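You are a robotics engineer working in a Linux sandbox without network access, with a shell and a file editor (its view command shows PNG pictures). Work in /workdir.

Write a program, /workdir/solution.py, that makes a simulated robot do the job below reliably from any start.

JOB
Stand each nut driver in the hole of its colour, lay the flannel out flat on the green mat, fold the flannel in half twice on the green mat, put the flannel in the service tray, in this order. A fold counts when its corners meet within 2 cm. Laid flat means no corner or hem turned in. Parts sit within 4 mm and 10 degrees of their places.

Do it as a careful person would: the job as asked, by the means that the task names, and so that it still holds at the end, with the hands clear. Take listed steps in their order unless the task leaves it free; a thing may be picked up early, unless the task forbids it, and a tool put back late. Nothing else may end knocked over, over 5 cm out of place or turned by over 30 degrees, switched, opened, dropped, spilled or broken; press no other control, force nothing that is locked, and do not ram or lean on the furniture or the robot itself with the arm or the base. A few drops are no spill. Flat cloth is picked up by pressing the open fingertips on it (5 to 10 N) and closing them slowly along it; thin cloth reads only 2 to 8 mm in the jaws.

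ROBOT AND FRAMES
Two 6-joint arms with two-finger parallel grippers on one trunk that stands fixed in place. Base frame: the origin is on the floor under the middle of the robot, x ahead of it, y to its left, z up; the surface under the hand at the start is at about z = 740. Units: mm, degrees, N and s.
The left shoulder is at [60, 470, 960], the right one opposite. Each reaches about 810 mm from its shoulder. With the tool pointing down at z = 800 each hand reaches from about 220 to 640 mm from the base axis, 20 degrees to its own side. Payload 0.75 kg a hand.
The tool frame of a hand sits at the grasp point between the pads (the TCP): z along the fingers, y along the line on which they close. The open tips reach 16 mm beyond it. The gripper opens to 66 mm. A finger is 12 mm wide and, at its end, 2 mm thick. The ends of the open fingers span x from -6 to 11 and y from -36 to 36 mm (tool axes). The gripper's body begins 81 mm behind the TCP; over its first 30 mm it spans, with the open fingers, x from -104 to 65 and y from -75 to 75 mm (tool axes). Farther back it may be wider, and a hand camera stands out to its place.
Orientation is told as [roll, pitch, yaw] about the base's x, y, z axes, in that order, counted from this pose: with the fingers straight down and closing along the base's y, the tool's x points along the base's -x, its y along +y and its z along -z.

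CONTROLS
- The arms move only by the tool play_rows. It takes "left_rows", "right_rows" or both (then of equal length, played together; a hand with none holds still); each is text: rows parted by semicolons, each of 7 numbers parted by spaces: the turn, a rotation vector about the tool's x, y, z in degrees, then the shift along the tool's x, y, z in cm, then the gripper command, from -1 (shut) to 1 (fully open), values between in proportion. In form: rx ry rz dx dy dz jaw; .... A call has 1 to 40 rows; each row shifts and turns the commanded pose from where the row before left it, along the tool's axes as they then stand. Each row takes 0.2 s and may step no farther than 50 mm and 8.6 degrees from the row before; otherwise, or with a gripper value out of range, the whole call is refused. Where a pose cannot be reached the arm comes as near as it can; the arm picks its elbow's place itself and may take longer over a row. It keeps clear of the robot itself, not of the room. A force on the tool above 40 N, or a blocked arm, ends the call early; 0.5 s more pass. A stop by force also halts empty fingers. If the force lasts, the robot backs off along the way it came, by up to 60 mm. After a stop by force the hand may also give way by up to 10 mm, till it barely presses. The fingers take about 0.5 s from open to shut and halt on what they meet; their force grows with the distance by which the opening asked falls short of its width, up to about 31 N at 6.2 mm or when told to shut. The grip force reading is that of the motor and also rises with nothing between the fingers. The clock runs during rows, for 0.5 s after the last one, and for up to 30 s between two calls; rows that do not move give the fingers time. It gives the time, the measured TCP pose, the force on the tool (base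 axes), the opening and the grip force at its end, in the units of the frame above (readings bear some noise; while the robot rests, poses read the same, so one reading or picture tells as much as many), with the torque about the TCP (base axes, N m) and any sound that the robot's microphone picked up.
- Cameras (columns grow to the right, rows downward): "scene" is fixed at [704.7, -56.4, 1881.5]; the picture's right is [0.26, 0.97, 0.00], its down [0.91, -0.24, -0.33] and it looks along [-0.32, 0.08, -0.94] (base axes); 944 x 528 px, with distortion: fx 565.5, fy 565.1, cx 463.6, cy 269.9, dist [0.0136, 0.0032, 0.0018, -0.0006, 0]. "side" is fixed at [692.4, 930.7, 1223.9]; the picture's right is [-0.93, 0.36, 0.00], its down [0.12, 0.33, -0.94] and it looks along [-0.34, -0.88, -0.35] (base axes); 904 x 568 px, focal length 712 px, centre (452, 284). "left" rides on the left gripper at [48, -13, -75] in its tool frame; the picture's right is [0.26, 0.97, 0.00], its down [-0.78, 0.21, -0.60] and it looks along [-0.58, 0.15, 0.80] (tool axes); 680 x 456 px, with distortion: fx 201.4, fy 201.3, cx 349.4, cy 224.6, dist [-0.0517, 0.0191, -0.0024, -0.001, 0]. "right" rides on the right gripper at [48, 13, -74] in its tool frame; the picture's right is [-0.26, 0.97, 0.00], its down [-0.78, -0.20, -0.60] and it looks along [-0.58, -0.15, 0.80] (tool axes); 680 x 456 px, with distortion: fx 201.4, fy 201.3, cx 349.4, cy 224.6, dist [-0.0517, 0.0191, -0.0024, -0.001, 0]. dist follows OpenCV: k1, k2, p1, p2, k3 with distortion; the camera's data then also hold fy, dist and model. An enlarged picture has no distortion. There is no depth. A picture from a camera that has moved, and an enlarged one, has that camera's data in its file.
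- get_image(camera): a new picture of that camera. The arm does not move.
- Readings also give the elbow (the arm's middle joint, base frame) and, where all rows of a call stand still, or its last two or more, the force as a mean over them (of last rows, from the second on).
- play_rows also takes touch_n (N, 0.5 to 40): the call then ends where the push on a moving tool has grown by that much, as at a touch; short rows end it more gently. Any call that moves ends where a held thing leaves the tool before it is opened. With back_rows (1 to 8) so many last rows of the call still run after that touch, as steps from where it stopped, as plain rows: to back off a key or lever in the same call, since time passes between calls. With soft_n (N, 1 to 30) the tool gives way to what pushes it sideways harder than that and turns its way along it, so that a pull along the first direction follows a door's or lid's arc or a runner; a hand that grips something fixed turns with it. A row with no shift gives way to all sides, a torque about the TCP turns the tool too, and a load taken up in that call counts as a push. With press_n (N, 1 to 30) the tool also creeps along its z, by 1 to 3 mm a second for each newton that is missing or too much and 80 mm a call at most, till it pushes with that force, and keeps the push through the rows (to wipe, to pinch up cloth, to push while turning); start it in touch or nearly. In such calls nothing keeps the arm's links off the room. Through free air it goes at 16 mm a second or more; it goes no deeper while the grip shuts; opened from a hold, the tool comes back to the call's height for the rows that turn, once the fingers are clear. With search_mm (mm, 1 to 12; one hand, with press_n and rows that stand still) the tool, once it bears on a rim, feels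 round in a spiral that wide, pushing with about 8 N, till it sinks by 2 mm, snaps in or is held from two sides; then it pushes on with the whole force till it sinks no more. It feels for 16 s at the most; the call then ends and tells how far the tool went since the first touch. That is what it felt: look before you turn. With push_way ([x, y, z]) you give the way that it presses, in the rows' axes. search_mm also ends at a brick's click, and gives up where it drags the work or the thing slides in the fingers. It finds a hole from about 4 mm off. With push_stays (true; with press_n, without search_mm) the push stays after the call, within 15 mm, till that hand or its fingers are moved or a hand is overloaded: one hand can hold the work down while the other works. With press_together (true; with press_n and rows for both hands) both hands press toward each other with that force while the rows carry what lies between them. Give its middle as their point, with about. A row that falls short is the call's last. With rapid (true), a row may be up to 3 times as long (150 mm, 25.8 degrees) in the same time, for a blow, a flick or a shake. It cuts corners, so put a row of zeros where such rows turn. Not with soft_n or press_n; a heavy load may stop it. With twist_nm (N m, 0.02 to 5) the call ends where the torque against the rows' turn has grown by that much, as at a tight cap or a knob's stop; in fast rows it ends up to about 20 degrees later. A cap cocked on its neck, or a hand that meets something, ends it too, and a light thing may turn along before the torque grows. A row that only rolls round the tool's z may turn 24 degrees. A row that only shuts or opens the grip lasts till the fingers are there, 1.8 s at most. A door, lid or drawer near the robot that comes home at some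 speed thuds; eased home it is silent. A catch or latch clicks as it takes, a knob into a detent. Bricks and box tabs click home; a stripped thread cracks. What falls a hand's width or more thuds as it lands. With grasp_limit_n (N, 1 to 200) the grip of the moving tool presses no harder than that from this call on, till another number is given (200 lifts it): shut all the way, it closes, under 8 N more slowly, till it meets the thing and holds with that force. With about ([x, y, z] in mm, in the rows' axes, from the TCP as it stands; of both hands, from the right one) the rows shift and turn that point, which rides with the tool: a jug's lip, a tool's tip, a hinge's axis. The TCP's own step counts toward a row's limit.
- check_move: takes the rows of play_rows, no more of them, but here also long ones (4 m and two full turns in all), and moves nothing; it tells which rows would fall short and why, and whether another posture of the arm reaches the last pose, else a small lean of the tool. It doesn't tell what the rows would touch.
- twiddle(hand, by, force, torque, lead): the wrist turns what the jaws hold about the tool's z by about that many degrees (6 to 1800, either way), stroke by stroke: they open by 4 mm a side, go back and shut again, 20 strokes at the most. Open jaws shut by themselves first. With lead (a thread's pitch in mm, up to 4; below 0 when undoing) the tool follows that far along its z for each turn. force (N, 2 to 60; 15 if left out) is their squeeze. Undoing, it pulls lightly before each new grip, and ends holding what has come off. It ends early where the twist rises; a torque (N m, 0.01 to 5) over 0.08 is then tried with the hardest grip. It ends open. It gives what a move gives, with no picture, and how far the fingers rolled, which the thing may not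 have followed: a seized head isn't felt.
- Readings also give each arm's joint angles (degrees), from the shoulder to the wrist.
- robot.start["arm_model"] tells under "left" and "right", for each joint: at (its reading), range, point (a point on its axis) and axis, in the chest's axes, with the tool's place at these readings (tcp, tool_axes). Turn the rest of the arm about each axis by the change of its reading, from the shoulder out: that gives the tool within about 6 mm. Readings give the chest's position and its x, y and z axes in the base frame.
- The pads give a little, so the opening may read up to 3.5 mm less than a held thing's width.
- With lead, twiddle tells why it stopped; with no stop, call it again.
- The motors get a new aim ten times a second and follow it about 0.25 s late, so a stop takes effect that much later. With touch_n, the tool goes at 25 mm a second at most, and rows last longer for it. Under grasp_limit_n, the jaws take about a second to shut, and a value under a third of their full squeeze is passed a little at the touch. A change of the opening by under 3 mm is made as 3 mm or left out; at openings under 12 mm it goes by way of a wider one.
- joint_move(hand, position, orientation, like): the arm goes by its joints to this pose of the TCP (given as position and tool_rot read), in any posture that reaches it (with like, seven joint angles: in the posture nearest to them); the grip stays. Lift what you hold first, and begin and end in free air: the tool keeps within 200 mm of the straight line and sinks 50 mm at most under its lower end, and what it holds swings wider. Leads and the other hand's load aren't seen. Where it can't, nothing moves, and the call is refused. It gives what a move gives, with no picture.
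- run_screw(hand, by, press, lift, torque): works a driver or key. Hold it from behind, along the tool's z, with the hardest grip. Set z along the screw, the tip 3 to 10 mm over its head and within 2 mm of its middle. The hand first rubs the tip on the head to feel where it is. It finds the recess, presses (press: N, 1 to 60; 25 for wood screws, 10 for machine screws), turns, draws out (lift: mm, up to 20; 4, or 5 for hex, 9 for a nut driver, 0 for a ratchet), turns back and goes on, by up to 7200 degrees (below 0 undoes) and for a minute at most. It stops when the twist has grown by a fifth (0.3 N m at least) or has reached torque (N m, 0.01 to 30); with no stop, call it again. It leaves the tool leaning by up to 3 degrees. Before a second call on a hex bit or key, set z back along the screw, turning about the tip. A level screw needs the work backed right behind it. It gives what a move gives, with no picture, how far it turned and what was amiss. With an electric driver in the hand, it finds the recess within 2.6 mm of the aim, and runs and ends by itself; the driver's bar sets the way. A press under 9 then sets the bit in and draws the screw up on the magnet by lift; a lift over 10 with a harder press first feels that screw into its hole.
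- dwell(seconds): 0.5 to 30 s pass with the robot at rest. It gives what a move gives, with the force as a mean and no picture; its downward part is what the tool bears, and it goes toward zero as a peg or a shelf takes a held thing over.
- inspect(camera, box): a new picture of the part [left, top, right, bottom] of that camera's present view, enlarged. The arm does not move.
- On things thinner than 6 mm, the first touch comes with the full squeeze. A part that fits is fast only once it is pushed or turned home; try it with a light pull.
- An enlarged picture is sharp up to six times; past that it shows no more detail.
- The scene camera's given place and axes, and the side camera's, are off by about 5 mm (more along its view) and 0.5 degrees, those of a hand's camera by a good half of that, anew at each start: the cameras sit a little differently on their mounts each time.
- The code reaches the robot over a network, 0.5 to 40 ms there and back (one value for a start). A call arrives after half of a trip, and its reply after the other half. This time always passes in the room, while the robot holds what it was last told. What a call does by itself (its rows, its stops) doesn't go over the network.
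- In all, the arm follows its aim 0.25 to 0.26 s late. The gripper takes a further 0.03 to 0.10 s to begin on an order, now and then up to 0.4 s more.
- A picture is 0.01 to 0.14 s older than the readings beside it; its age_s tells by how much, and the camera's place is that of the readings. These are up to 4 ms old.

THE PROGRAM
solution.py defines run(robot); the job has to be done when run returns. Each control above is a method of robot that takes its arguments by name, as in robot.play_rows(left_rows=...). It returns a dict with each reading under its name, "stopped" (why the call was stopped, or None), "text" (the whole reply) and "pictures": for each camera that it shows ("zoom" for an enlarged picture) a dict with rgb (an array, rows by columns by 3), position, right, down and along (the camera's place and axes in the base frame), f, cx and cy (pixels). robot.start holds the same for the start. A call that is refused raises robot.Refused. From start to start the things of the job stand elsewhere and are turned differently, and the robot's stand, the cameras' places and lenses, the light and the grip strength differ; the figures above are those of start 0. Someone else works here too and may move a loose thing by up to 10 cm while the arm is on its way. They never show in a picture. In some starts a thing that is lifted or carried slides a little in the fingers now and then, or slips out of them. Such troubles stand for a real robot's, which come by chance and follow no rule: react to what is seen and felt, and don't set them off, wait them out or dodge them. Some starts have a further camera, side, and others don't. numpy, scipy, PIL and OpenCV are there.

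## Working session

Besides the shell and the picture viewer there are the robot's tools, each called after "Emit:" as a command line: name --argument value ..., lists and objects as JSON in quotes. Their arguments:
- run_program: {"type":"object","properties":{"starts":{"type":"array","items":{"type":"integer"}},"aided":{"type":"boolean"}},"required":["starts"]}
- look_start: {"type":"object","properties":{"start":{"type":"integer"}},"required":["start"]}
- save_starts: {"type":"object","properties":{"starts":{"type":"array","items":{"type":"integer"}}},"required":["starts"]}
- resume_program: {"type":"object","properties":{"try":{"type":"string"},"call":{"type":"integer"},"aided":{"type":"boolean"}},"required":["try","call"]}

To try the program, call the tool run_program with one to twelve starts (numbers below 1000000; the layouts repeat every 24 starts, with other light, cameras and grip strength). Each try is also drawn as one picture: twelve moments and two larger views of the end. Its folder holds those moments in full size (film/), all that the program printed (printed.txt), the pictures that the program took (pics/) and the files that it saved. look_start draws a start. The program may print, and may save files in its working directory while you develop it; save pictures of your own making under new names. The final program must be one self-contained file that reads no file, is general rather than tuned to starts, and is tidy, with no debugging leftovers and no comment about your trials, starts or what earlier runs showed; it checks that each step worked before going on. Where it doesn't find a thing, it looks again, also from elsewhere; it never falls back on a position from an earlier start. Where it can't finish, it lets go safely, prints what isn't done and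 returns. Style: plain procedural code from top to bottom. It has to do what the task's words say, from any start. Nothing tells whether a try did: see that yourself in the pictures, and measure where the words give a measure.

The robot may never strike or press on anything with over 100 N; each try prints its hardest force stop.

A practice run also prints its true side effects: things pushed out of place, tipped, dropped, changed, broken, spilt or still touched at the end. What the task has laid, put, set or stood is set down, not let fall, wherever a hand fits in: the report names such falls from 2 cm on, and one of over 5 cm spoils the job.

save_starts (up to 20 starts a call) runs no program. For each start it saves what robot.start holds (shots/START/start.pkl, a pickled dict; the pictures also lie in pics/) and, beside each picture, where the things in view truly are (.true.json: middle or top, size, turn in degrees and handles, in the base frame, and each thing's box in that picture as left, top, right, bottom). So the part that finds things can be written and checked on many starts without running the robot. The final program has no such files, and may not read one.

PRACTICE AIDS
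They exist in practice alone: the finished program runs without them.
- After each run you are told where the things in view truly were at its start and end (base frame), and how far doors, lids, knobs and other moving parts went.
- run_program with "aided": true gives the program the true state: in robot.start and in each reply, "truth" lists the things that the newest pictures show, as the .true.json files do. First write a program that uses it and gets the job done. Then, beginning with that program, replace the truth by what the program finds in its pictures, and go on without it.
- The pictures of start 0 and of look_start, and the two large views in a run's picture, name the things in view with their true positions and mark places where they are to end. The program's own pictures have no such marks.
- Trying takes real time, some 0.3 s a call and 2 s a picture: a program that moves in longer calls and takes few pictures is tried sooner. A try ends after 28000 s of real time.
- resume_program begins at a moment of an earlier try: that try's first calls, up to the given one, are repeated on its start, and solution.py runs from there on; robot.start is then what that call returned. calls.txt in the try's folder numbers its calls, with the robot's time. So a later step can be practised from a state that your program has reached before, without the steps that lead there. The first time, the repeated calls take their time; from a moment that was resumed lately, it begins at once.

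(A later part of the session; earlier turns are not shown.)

```bash
cd /workdir; cat dev/pick.py; for s in 72 78 76; do awk '/STATE flat/{f=1} f' runs/093_start$s/log.txt | grep -a "^GAPS\|^TIPS\|^HELD\|^beyond\|pic c\|^DEPTHS" | head -34 | cut -c1-110 | tr '\n' ';' | sed 's/  */ /g'; echo; echo; done
```

```text
# pick.py cols w RUN_start:lo-hi ... : all saved pictures with counts in these ranges
exec(open('/workdir/dev/lib.py').read())
cols,w=int(sys.argv[1]),int(sys.argv[2]); ims=[]; box=eval(os.environ.get('BOX','None'))
for a in sys.argv[3:]:
    r,rng=a.split(':'); lo,hi=map(int,rng.split('-')); d='/workdir/runs/%s_start%s/'%tuple(r.split('_'))
    fs=sorted([f for p in os.environ.get('PATS','s*_*.jpg v*.jpg h*.jpg').split() for f in glob.glob(d+p) if lo<=int(os.path.basename(f)[1:4])<=hi],key=lambda f:(int(os.path.basename(f)[1:4]),os.path.basename(f)[0]!='v',f))
    for f in fs:
        i=cv2.imread(f)[...,::-1]; n=os.path.basename(f)
        i=i[65:-65,65:-50] if n[0]=='v' else i if n[0]=='h' else i[box[1]:box[3],box[0]:box[2]] if box else i[:450,180:700]
        ims.append((i,r[4:]+' '+n[:8]))
montage([i for i,_ in ims],cols,w,labels=[l for _,l in ims])
 pic c075_scenez;HELD sweep [(2.3, 21), (2.3, 21)]; pic c076_leftz; pic c077_rightz;TIPS [ 0 24 1] [-11 -21 0] [2.3, 2.3]; pic c078_scenez;beyond 39.04619712548792 139.0; pic c079_scenez;beyond 3.676575668359824 178.04619712548794; pic c080_scenez; pic c081_scenez; pic c082_scenez;DEPTHS [142 153 157 158 158 161 164 166 165 167 167 166 168 168 170 171 173 176 176 177 176 0];GAPS1 high [-83, 7, 41] [-90, -4, 56] 3d 106; pic c083_scenez;DEPTHS [141 148 150 154 153 155 158 160 161 164 166 167 167 167 168 167 167 168 169 167 165 0];GAPS1 high [-83, 8, 42] [-76, -5, 55] 3d 94; pic c084_scenez;DEPTHS [138 147 150 151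 151 152 155 157 158 161 163 162 164 165 166 167 166 167 166 164 163 0];GAPS1 high [-83, 8, 43] [-62, -4, 54] 3d 94;GAPS1 lowered [37, -7, 6] [-29, -2, 10] 3d 39; pic c085_scenez;GAPS1 released [51, -4, 15] [36, 6, 2] 3d 53; pic c086_scenez;GAPS1 patted [62, -2, 6] [-52, -3, 1] 3d 63; pic c087_scenez; pic c088_scenez;DEPTHS [147 149 152 150 150 149 150 150 152 152 152 152 152 153 154 154 154 155 154 153 153 152]; pic c089_scenez; pic c090_scenez;GAPS1 turned [63, -27, 7] [-49, 7, 1] 3d 69; pic c091_scenez; pic c092_scenez;HELD pinch [(8.6, 21)];

 pic c096_scenez;HELD sweep [(2.2, 25), (2.2, 24)]; pic c097_leftz; pic c098_rightz;TIPS [-6 21 2] [ -9 -16 0] [2.2, 2.2]; pic c099_scenez;beyond 59.62434610239515 139.0; pic c100_scenez;beyond -2.972606155587627 198.62434610239515; pic c101_scenez; pic c102_scenez; pic c103_scenez;DEPTHS [152 152 151 153 155 156 160 160 161 161 163 164 167 167 167 167 167 167 166 166 164 164];GAPS1 high [-73, 3, 67] [-81, -7, 61] 3d 102; pic c104_scenez;DEPTHS [152 152 150 153 155 155 158 159 161 161 163 164 167 167 167 167 167 167 166 166 164 164];GAPS1 high [-74, 4, 65] [-72, -7, 60] 3d 99; pic c105_scenez;DEPTHS [150 151 150 152 153 155 157 158 159 160 161 161 164 166 167 167 167 167 166 166 164 164];GAPS1 high [-75, 4, 65] [-64, -6, 60] 3d 99;GAPS1 lowered [-36, 2, 13] [-17, -5, 13] 3d 38; pic c106_scenez;GAPS1 released [-27, 4, 5] [-33, -3, 5] 3d 34; pic c107_scenez;GAPS1 patted [-32, 6, 6] [-44, -1, 2] 3d 44; pic c108_scenez; pic c109_scenez;DEPTHS [150 149 149 148 150 149 150 150 152 151 151 150 151 152 152 152 152 152 152 151 151 152]; pic c110_scenez; pic c111_scenez;GAPS1 turned [-26, 20, 4] [-40, 9, 3] 3d 41; pic c112_scenez; pic c113_scenez;HELD pinch [(2.2, 25)];

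 pic c123_scenez;HELD sweep [(2.3, 29), (2.1, 29)]; pic c124_leftz; pic c125_rightz;TIPS [-2 26 1] [ 0 -21 0] [2.3, 2.1]; pic c126_scenez;beyond 58.51447504273218 139.0; pic c127_scenez;beyond 0.7558697023453114 197.5144750427322; pic c128_scenez; pic c129_scenez; pic c130_scenez;DEPTHS [ 0 164 165 165 167 167 167 167 167 167 169 169 168 170 168 168 167 167 165 165 165 161];GAPS1 high [-73, -5, 58] [-73, -1, 57] 3d 93;GAPS1 lowered [-32, -7, 10] [-37, -1, 9] 3d 38; pic c131_scenez;GAPS1 released [43, 2, 5] [-28, -2, 14] 3d 43; pic c132_scenez;GAPS1 patted [2, -2, 4] [-1, -1, 2] 3d 5; pic c133_scenez; pic c134_scenez;DEPTHS [165 167 166 169 168 167 168 169 168 168 168 170 170 170 170 168 168 169 167 166 166 165]; pic c135_scenez; pic c136_scenez;GAPS1 turned [1, -1, 4] [-1, -1, 3] 3d 4; pic c137_scenez;HELD sweep [(0.0, 23), (0.0, 22)]; pic c138_leftz; pic c139_rightz;TIPS [-20 29 -23] [ -4 158 -30] [0.0, 0.0]; pic c140_scenez; pic c141_scenez;HELD sweep [(4.6, 29), (0.0, 22)]; pic c142_leftz;
```

```bash
cd /workdir; PATS='h*.jpg v*.jpg' python3 dev/pick.py 6 300 093_72:76-77 093_72:82-82 093_72:85-86 093_72:87-87 093_78:97-98 093_78:103-103 093_78:106-108 093_76:124-125 093_76:130-133
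```

```text
(no output)
```

View /workdir/dev/v.jpg

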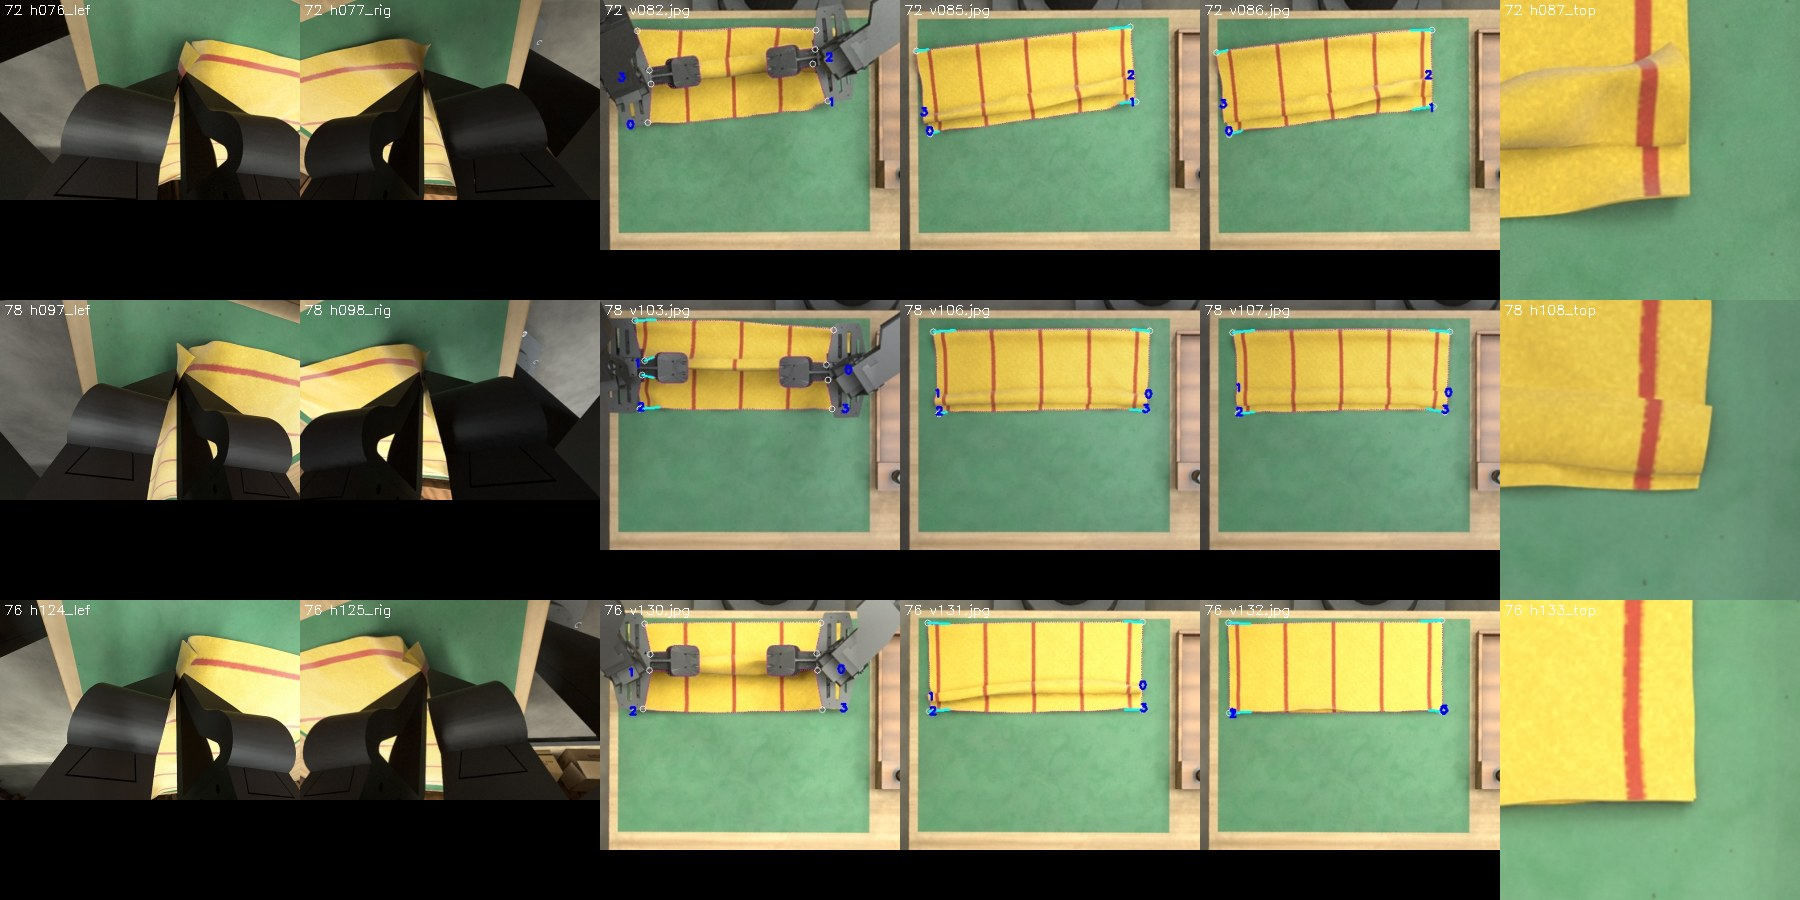

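```bash
cd /workdir; PATS='v*.jpg' python3 dev/pick.py 6 300 093_75:44-45 093_75:49-49 093_75:61-61 093_75:65-66 093_75:70-70 093_75:80-80 093_92:51-51 093_92:55-55 093_92:59-59 093_92:73-73 093_92:77-77 093_92:81-81 093_92:103-103 093_86:159-159 093_86:165-165 093_73:75-75 093_73:190-190 093_74:107-107 093_74:115-115 093_72:68-69 093_77:79-79
```

```text
(no output)
```

View /workdir/dev/v.jpg

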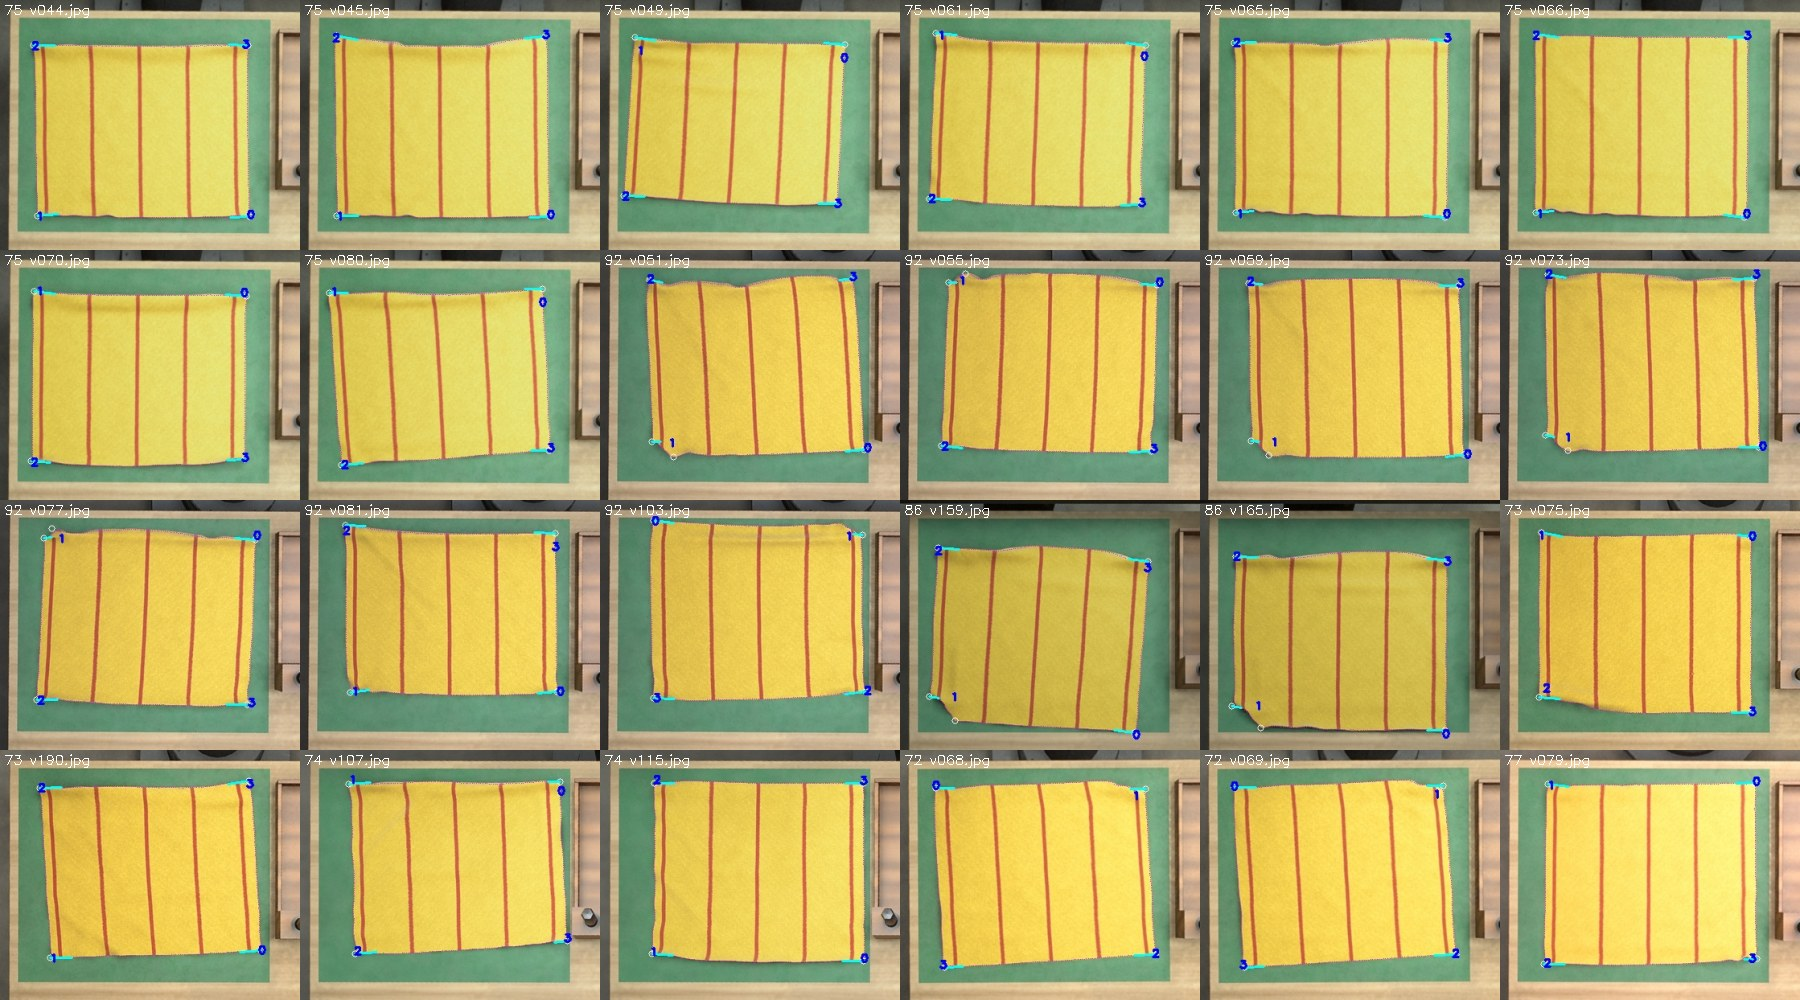

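```bash
cd /workdir; for s in 73 76 77; do awk '/STATE fold1/{f=1} /STATE fold2/{f=0} f' runs/093_start$s/log.txt | grep -a "^GRIP \|^TIPS\|^HELD\|^beyond\|pic c.*\(left\|right\)z\|short$" | cut -c1-250 | sed 's/array//g; s/np.float64//g' | tr '\n' ';' | sed 's/  */ /g'; echo; echo; done; awk '/STATE fold2/{f=1} f' runs/093_start76/log.txt | grep -a "pic c.*\(left\|right\)z\|^TIPS" | head -18 | tr '\n' ';'; PATS='h*.jpg v*.jpg' python3 dev/pick.py 6 300 093_76:136-150 093_77:100-103 093_73:99-102
```

```text
GRIP [('left', -97, 32, ([333.3, -9.1]), ([355. , -14.9, 742.7]), 7.0), ('right', 82, 32, ([ 313.1, -129.5]), ([ 335.8, -130.9, 742.4]), 4.8)];HELD sweep [(6.8, 12), (4.8, 33)]; pic c099_leftz; pic c100_rightz;TIPS [-7 22 -3] [ 3 143 -8] [6.8, 4.8];beyond 71.90250595183261 167.0;beyond 5.891893838162202 238.9025059518326;

GRIP [('left', -97, 32, ([335.6, 24.1]), ([361.2, 15.5, 744.7]), 0.0), ('right', 82, 32, ([317. , -97.9]), ([342.2, -93.7, 744.3]), 0.0)];HELD sweep [(0.0, 23), (0.0, 22)]; pic c138_leftz; pic c139_rightz;TIPS [-20 29 -23] [ -4 158 -30] [0.0, 0.0];GRIP [('left', -98, 34, ([348.7, 25.3]), ([375.1, 17.2, 744.2]), 4.6), ('right', 81, 34, ([327.9, -94.4]), ([353.4, -93. , 744.2]), 0.0)];HELD sweep [(4.6, 29), (0.0, 22)]; pic c142_leftz; pic c143_rightz;TIPS [-9 23 -5] [ 12 148 -12] [4.6, 0.0];GRIP [('left', -100, 36, ([362.7, 29.8]), ([390.5, 24.2, 745. ]), 4.4), ('right', 79, 36, ([324.6, -79.4]), ([346.7, -80. , 742.7]), 0.0)];HELD sweep [(3.8, 29), (0.0, 22)]; pic c146_leftz; pic c147_rightz;TIPS [ 0 27 -1] [ 36 142 -6] [3.8, 0.0];[2015 1086.3] n25 | r [ 431.2 -151.7 888.8] e[ 86.4 -71.4 108.8] q[ 41 11 122 -62 1 41] F[-3 -4 2] w44.3 g0 fell short;GRIP [('left', -100, 38, ([367.5, 29.3]), ([391.1, 22.7, 744.4]), 9.1), ('right', 79, 38, ([344.8, -80.3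]), ([367.9, -81.3, 744.1]), 7.6)];HELD sweep [(8.7, 24), (7.6, 28)]; pic c150_leftz; pic c151_rightz;TIPS [ 0 30 -4] [ 22 140 -10] [8.7, 7.6];beyond 39.14383791412792 167.0;beyond 7.493632301310855 206.14383791412791;

GRIP [('left', -106, 32, ([404.7, 3.3]), ([431.3, -8.2, 745.1]), 2.2), ('right', 73, 32, ([ 363.9, -100.1]), ([ 387.2, -104.6, 744. ]), 8.9)];HELD sweep [(2.2, 32), (3.4, 33)]; pic c102_leftz; pic c103_rightz;TIPS [-2 37 -7] [ -2 127 -26] [2.2, 3.4];beyond 71.41620219359058 167.0;beyond 16.95968962162371 238.41620219359058;beyond -3.9812993747877696 255.3758918152143;

   pic c166_rightz;TIPS [-81  99  11] [65.9];   pic c167_rightz;TIPS [-79  99 -17] [65.9];   pic c168_rightz;TIPS [-83 113   1] [3.8];   pic c170_leftz;TIPS [ 74 -95 -35] [65.9];   pic c171_leftz;TIPS [ 74 -93 -56] [65.9];   pic c172_leftz;TIPS [  74 -113  -35] [0.0];   pic c174_leftz;TIPS [ 76 -94 -35] [65.9];   pic c175_leftz;TIPS [ 76 -94 -56] [65.9];   pic c176_leftz;TIPS [  78 -113  -35] [0.0];
```

View /workdir/dev/v.jpg

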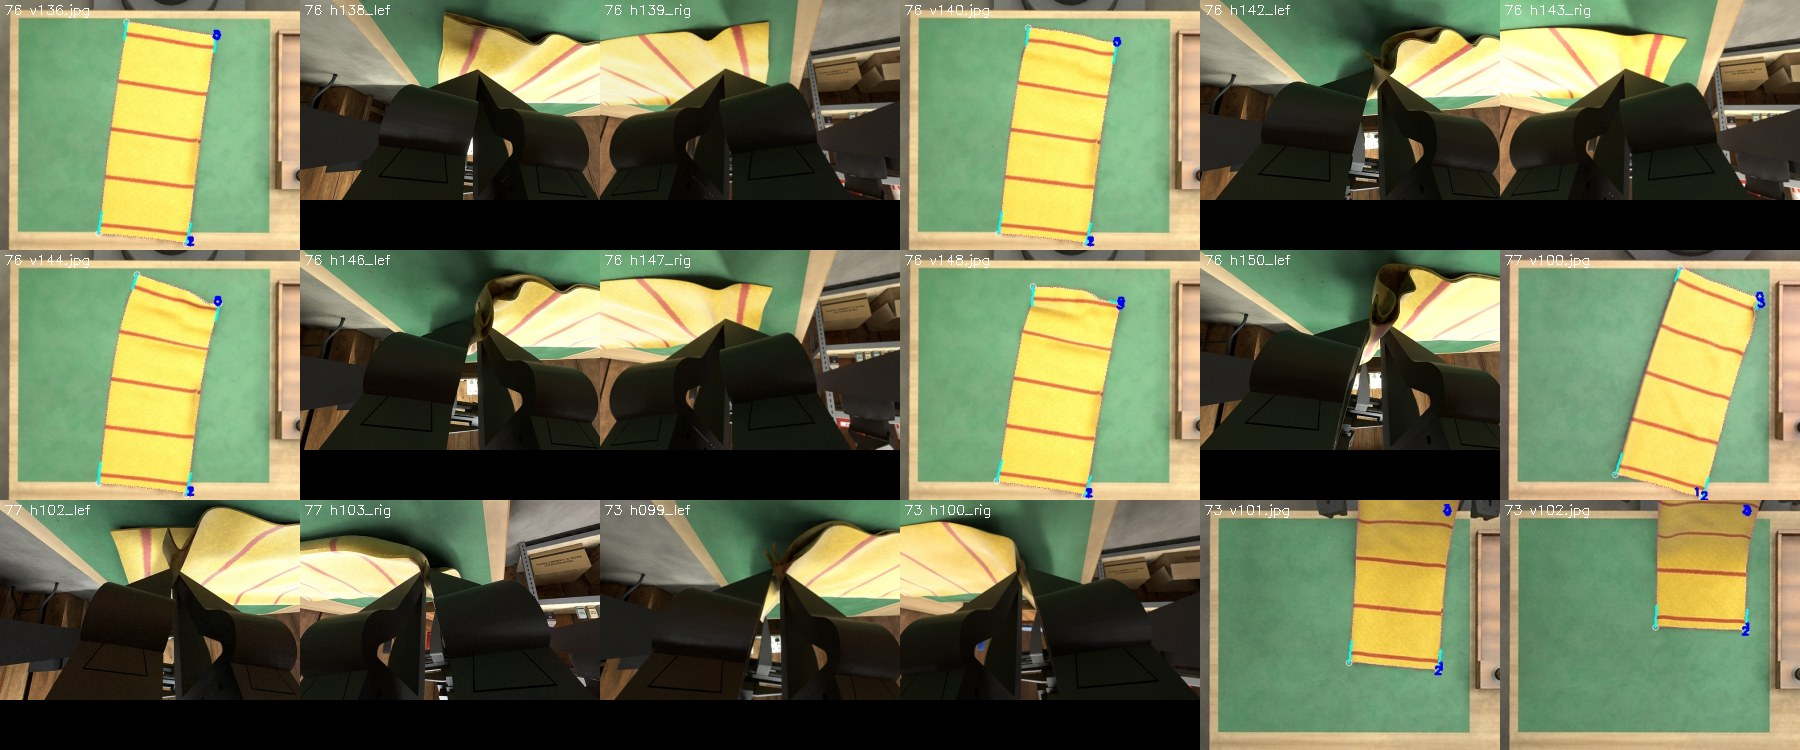

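```bash
cd /workdir; wc -l src/*
```

```text
   193 src/a_geometry.py
   115 src/b_cameras.py
   239 src/c_landmarks.py
   293 src/d_motion.py
    64 src/e_survey.py
   232 src/f_drivers.py
   194 src/g_standing.py
   165 src/h_cloth_sight.py
    66 src/i_hanging_sight.py
   304 src/j_cloth_moves.py
   274 src/k_spreading.py
   181 src/l_folding.py
    94 src/m_stowing.py
    85 src/y_dev.py
    26 src/z_run.py
  2525 total
```

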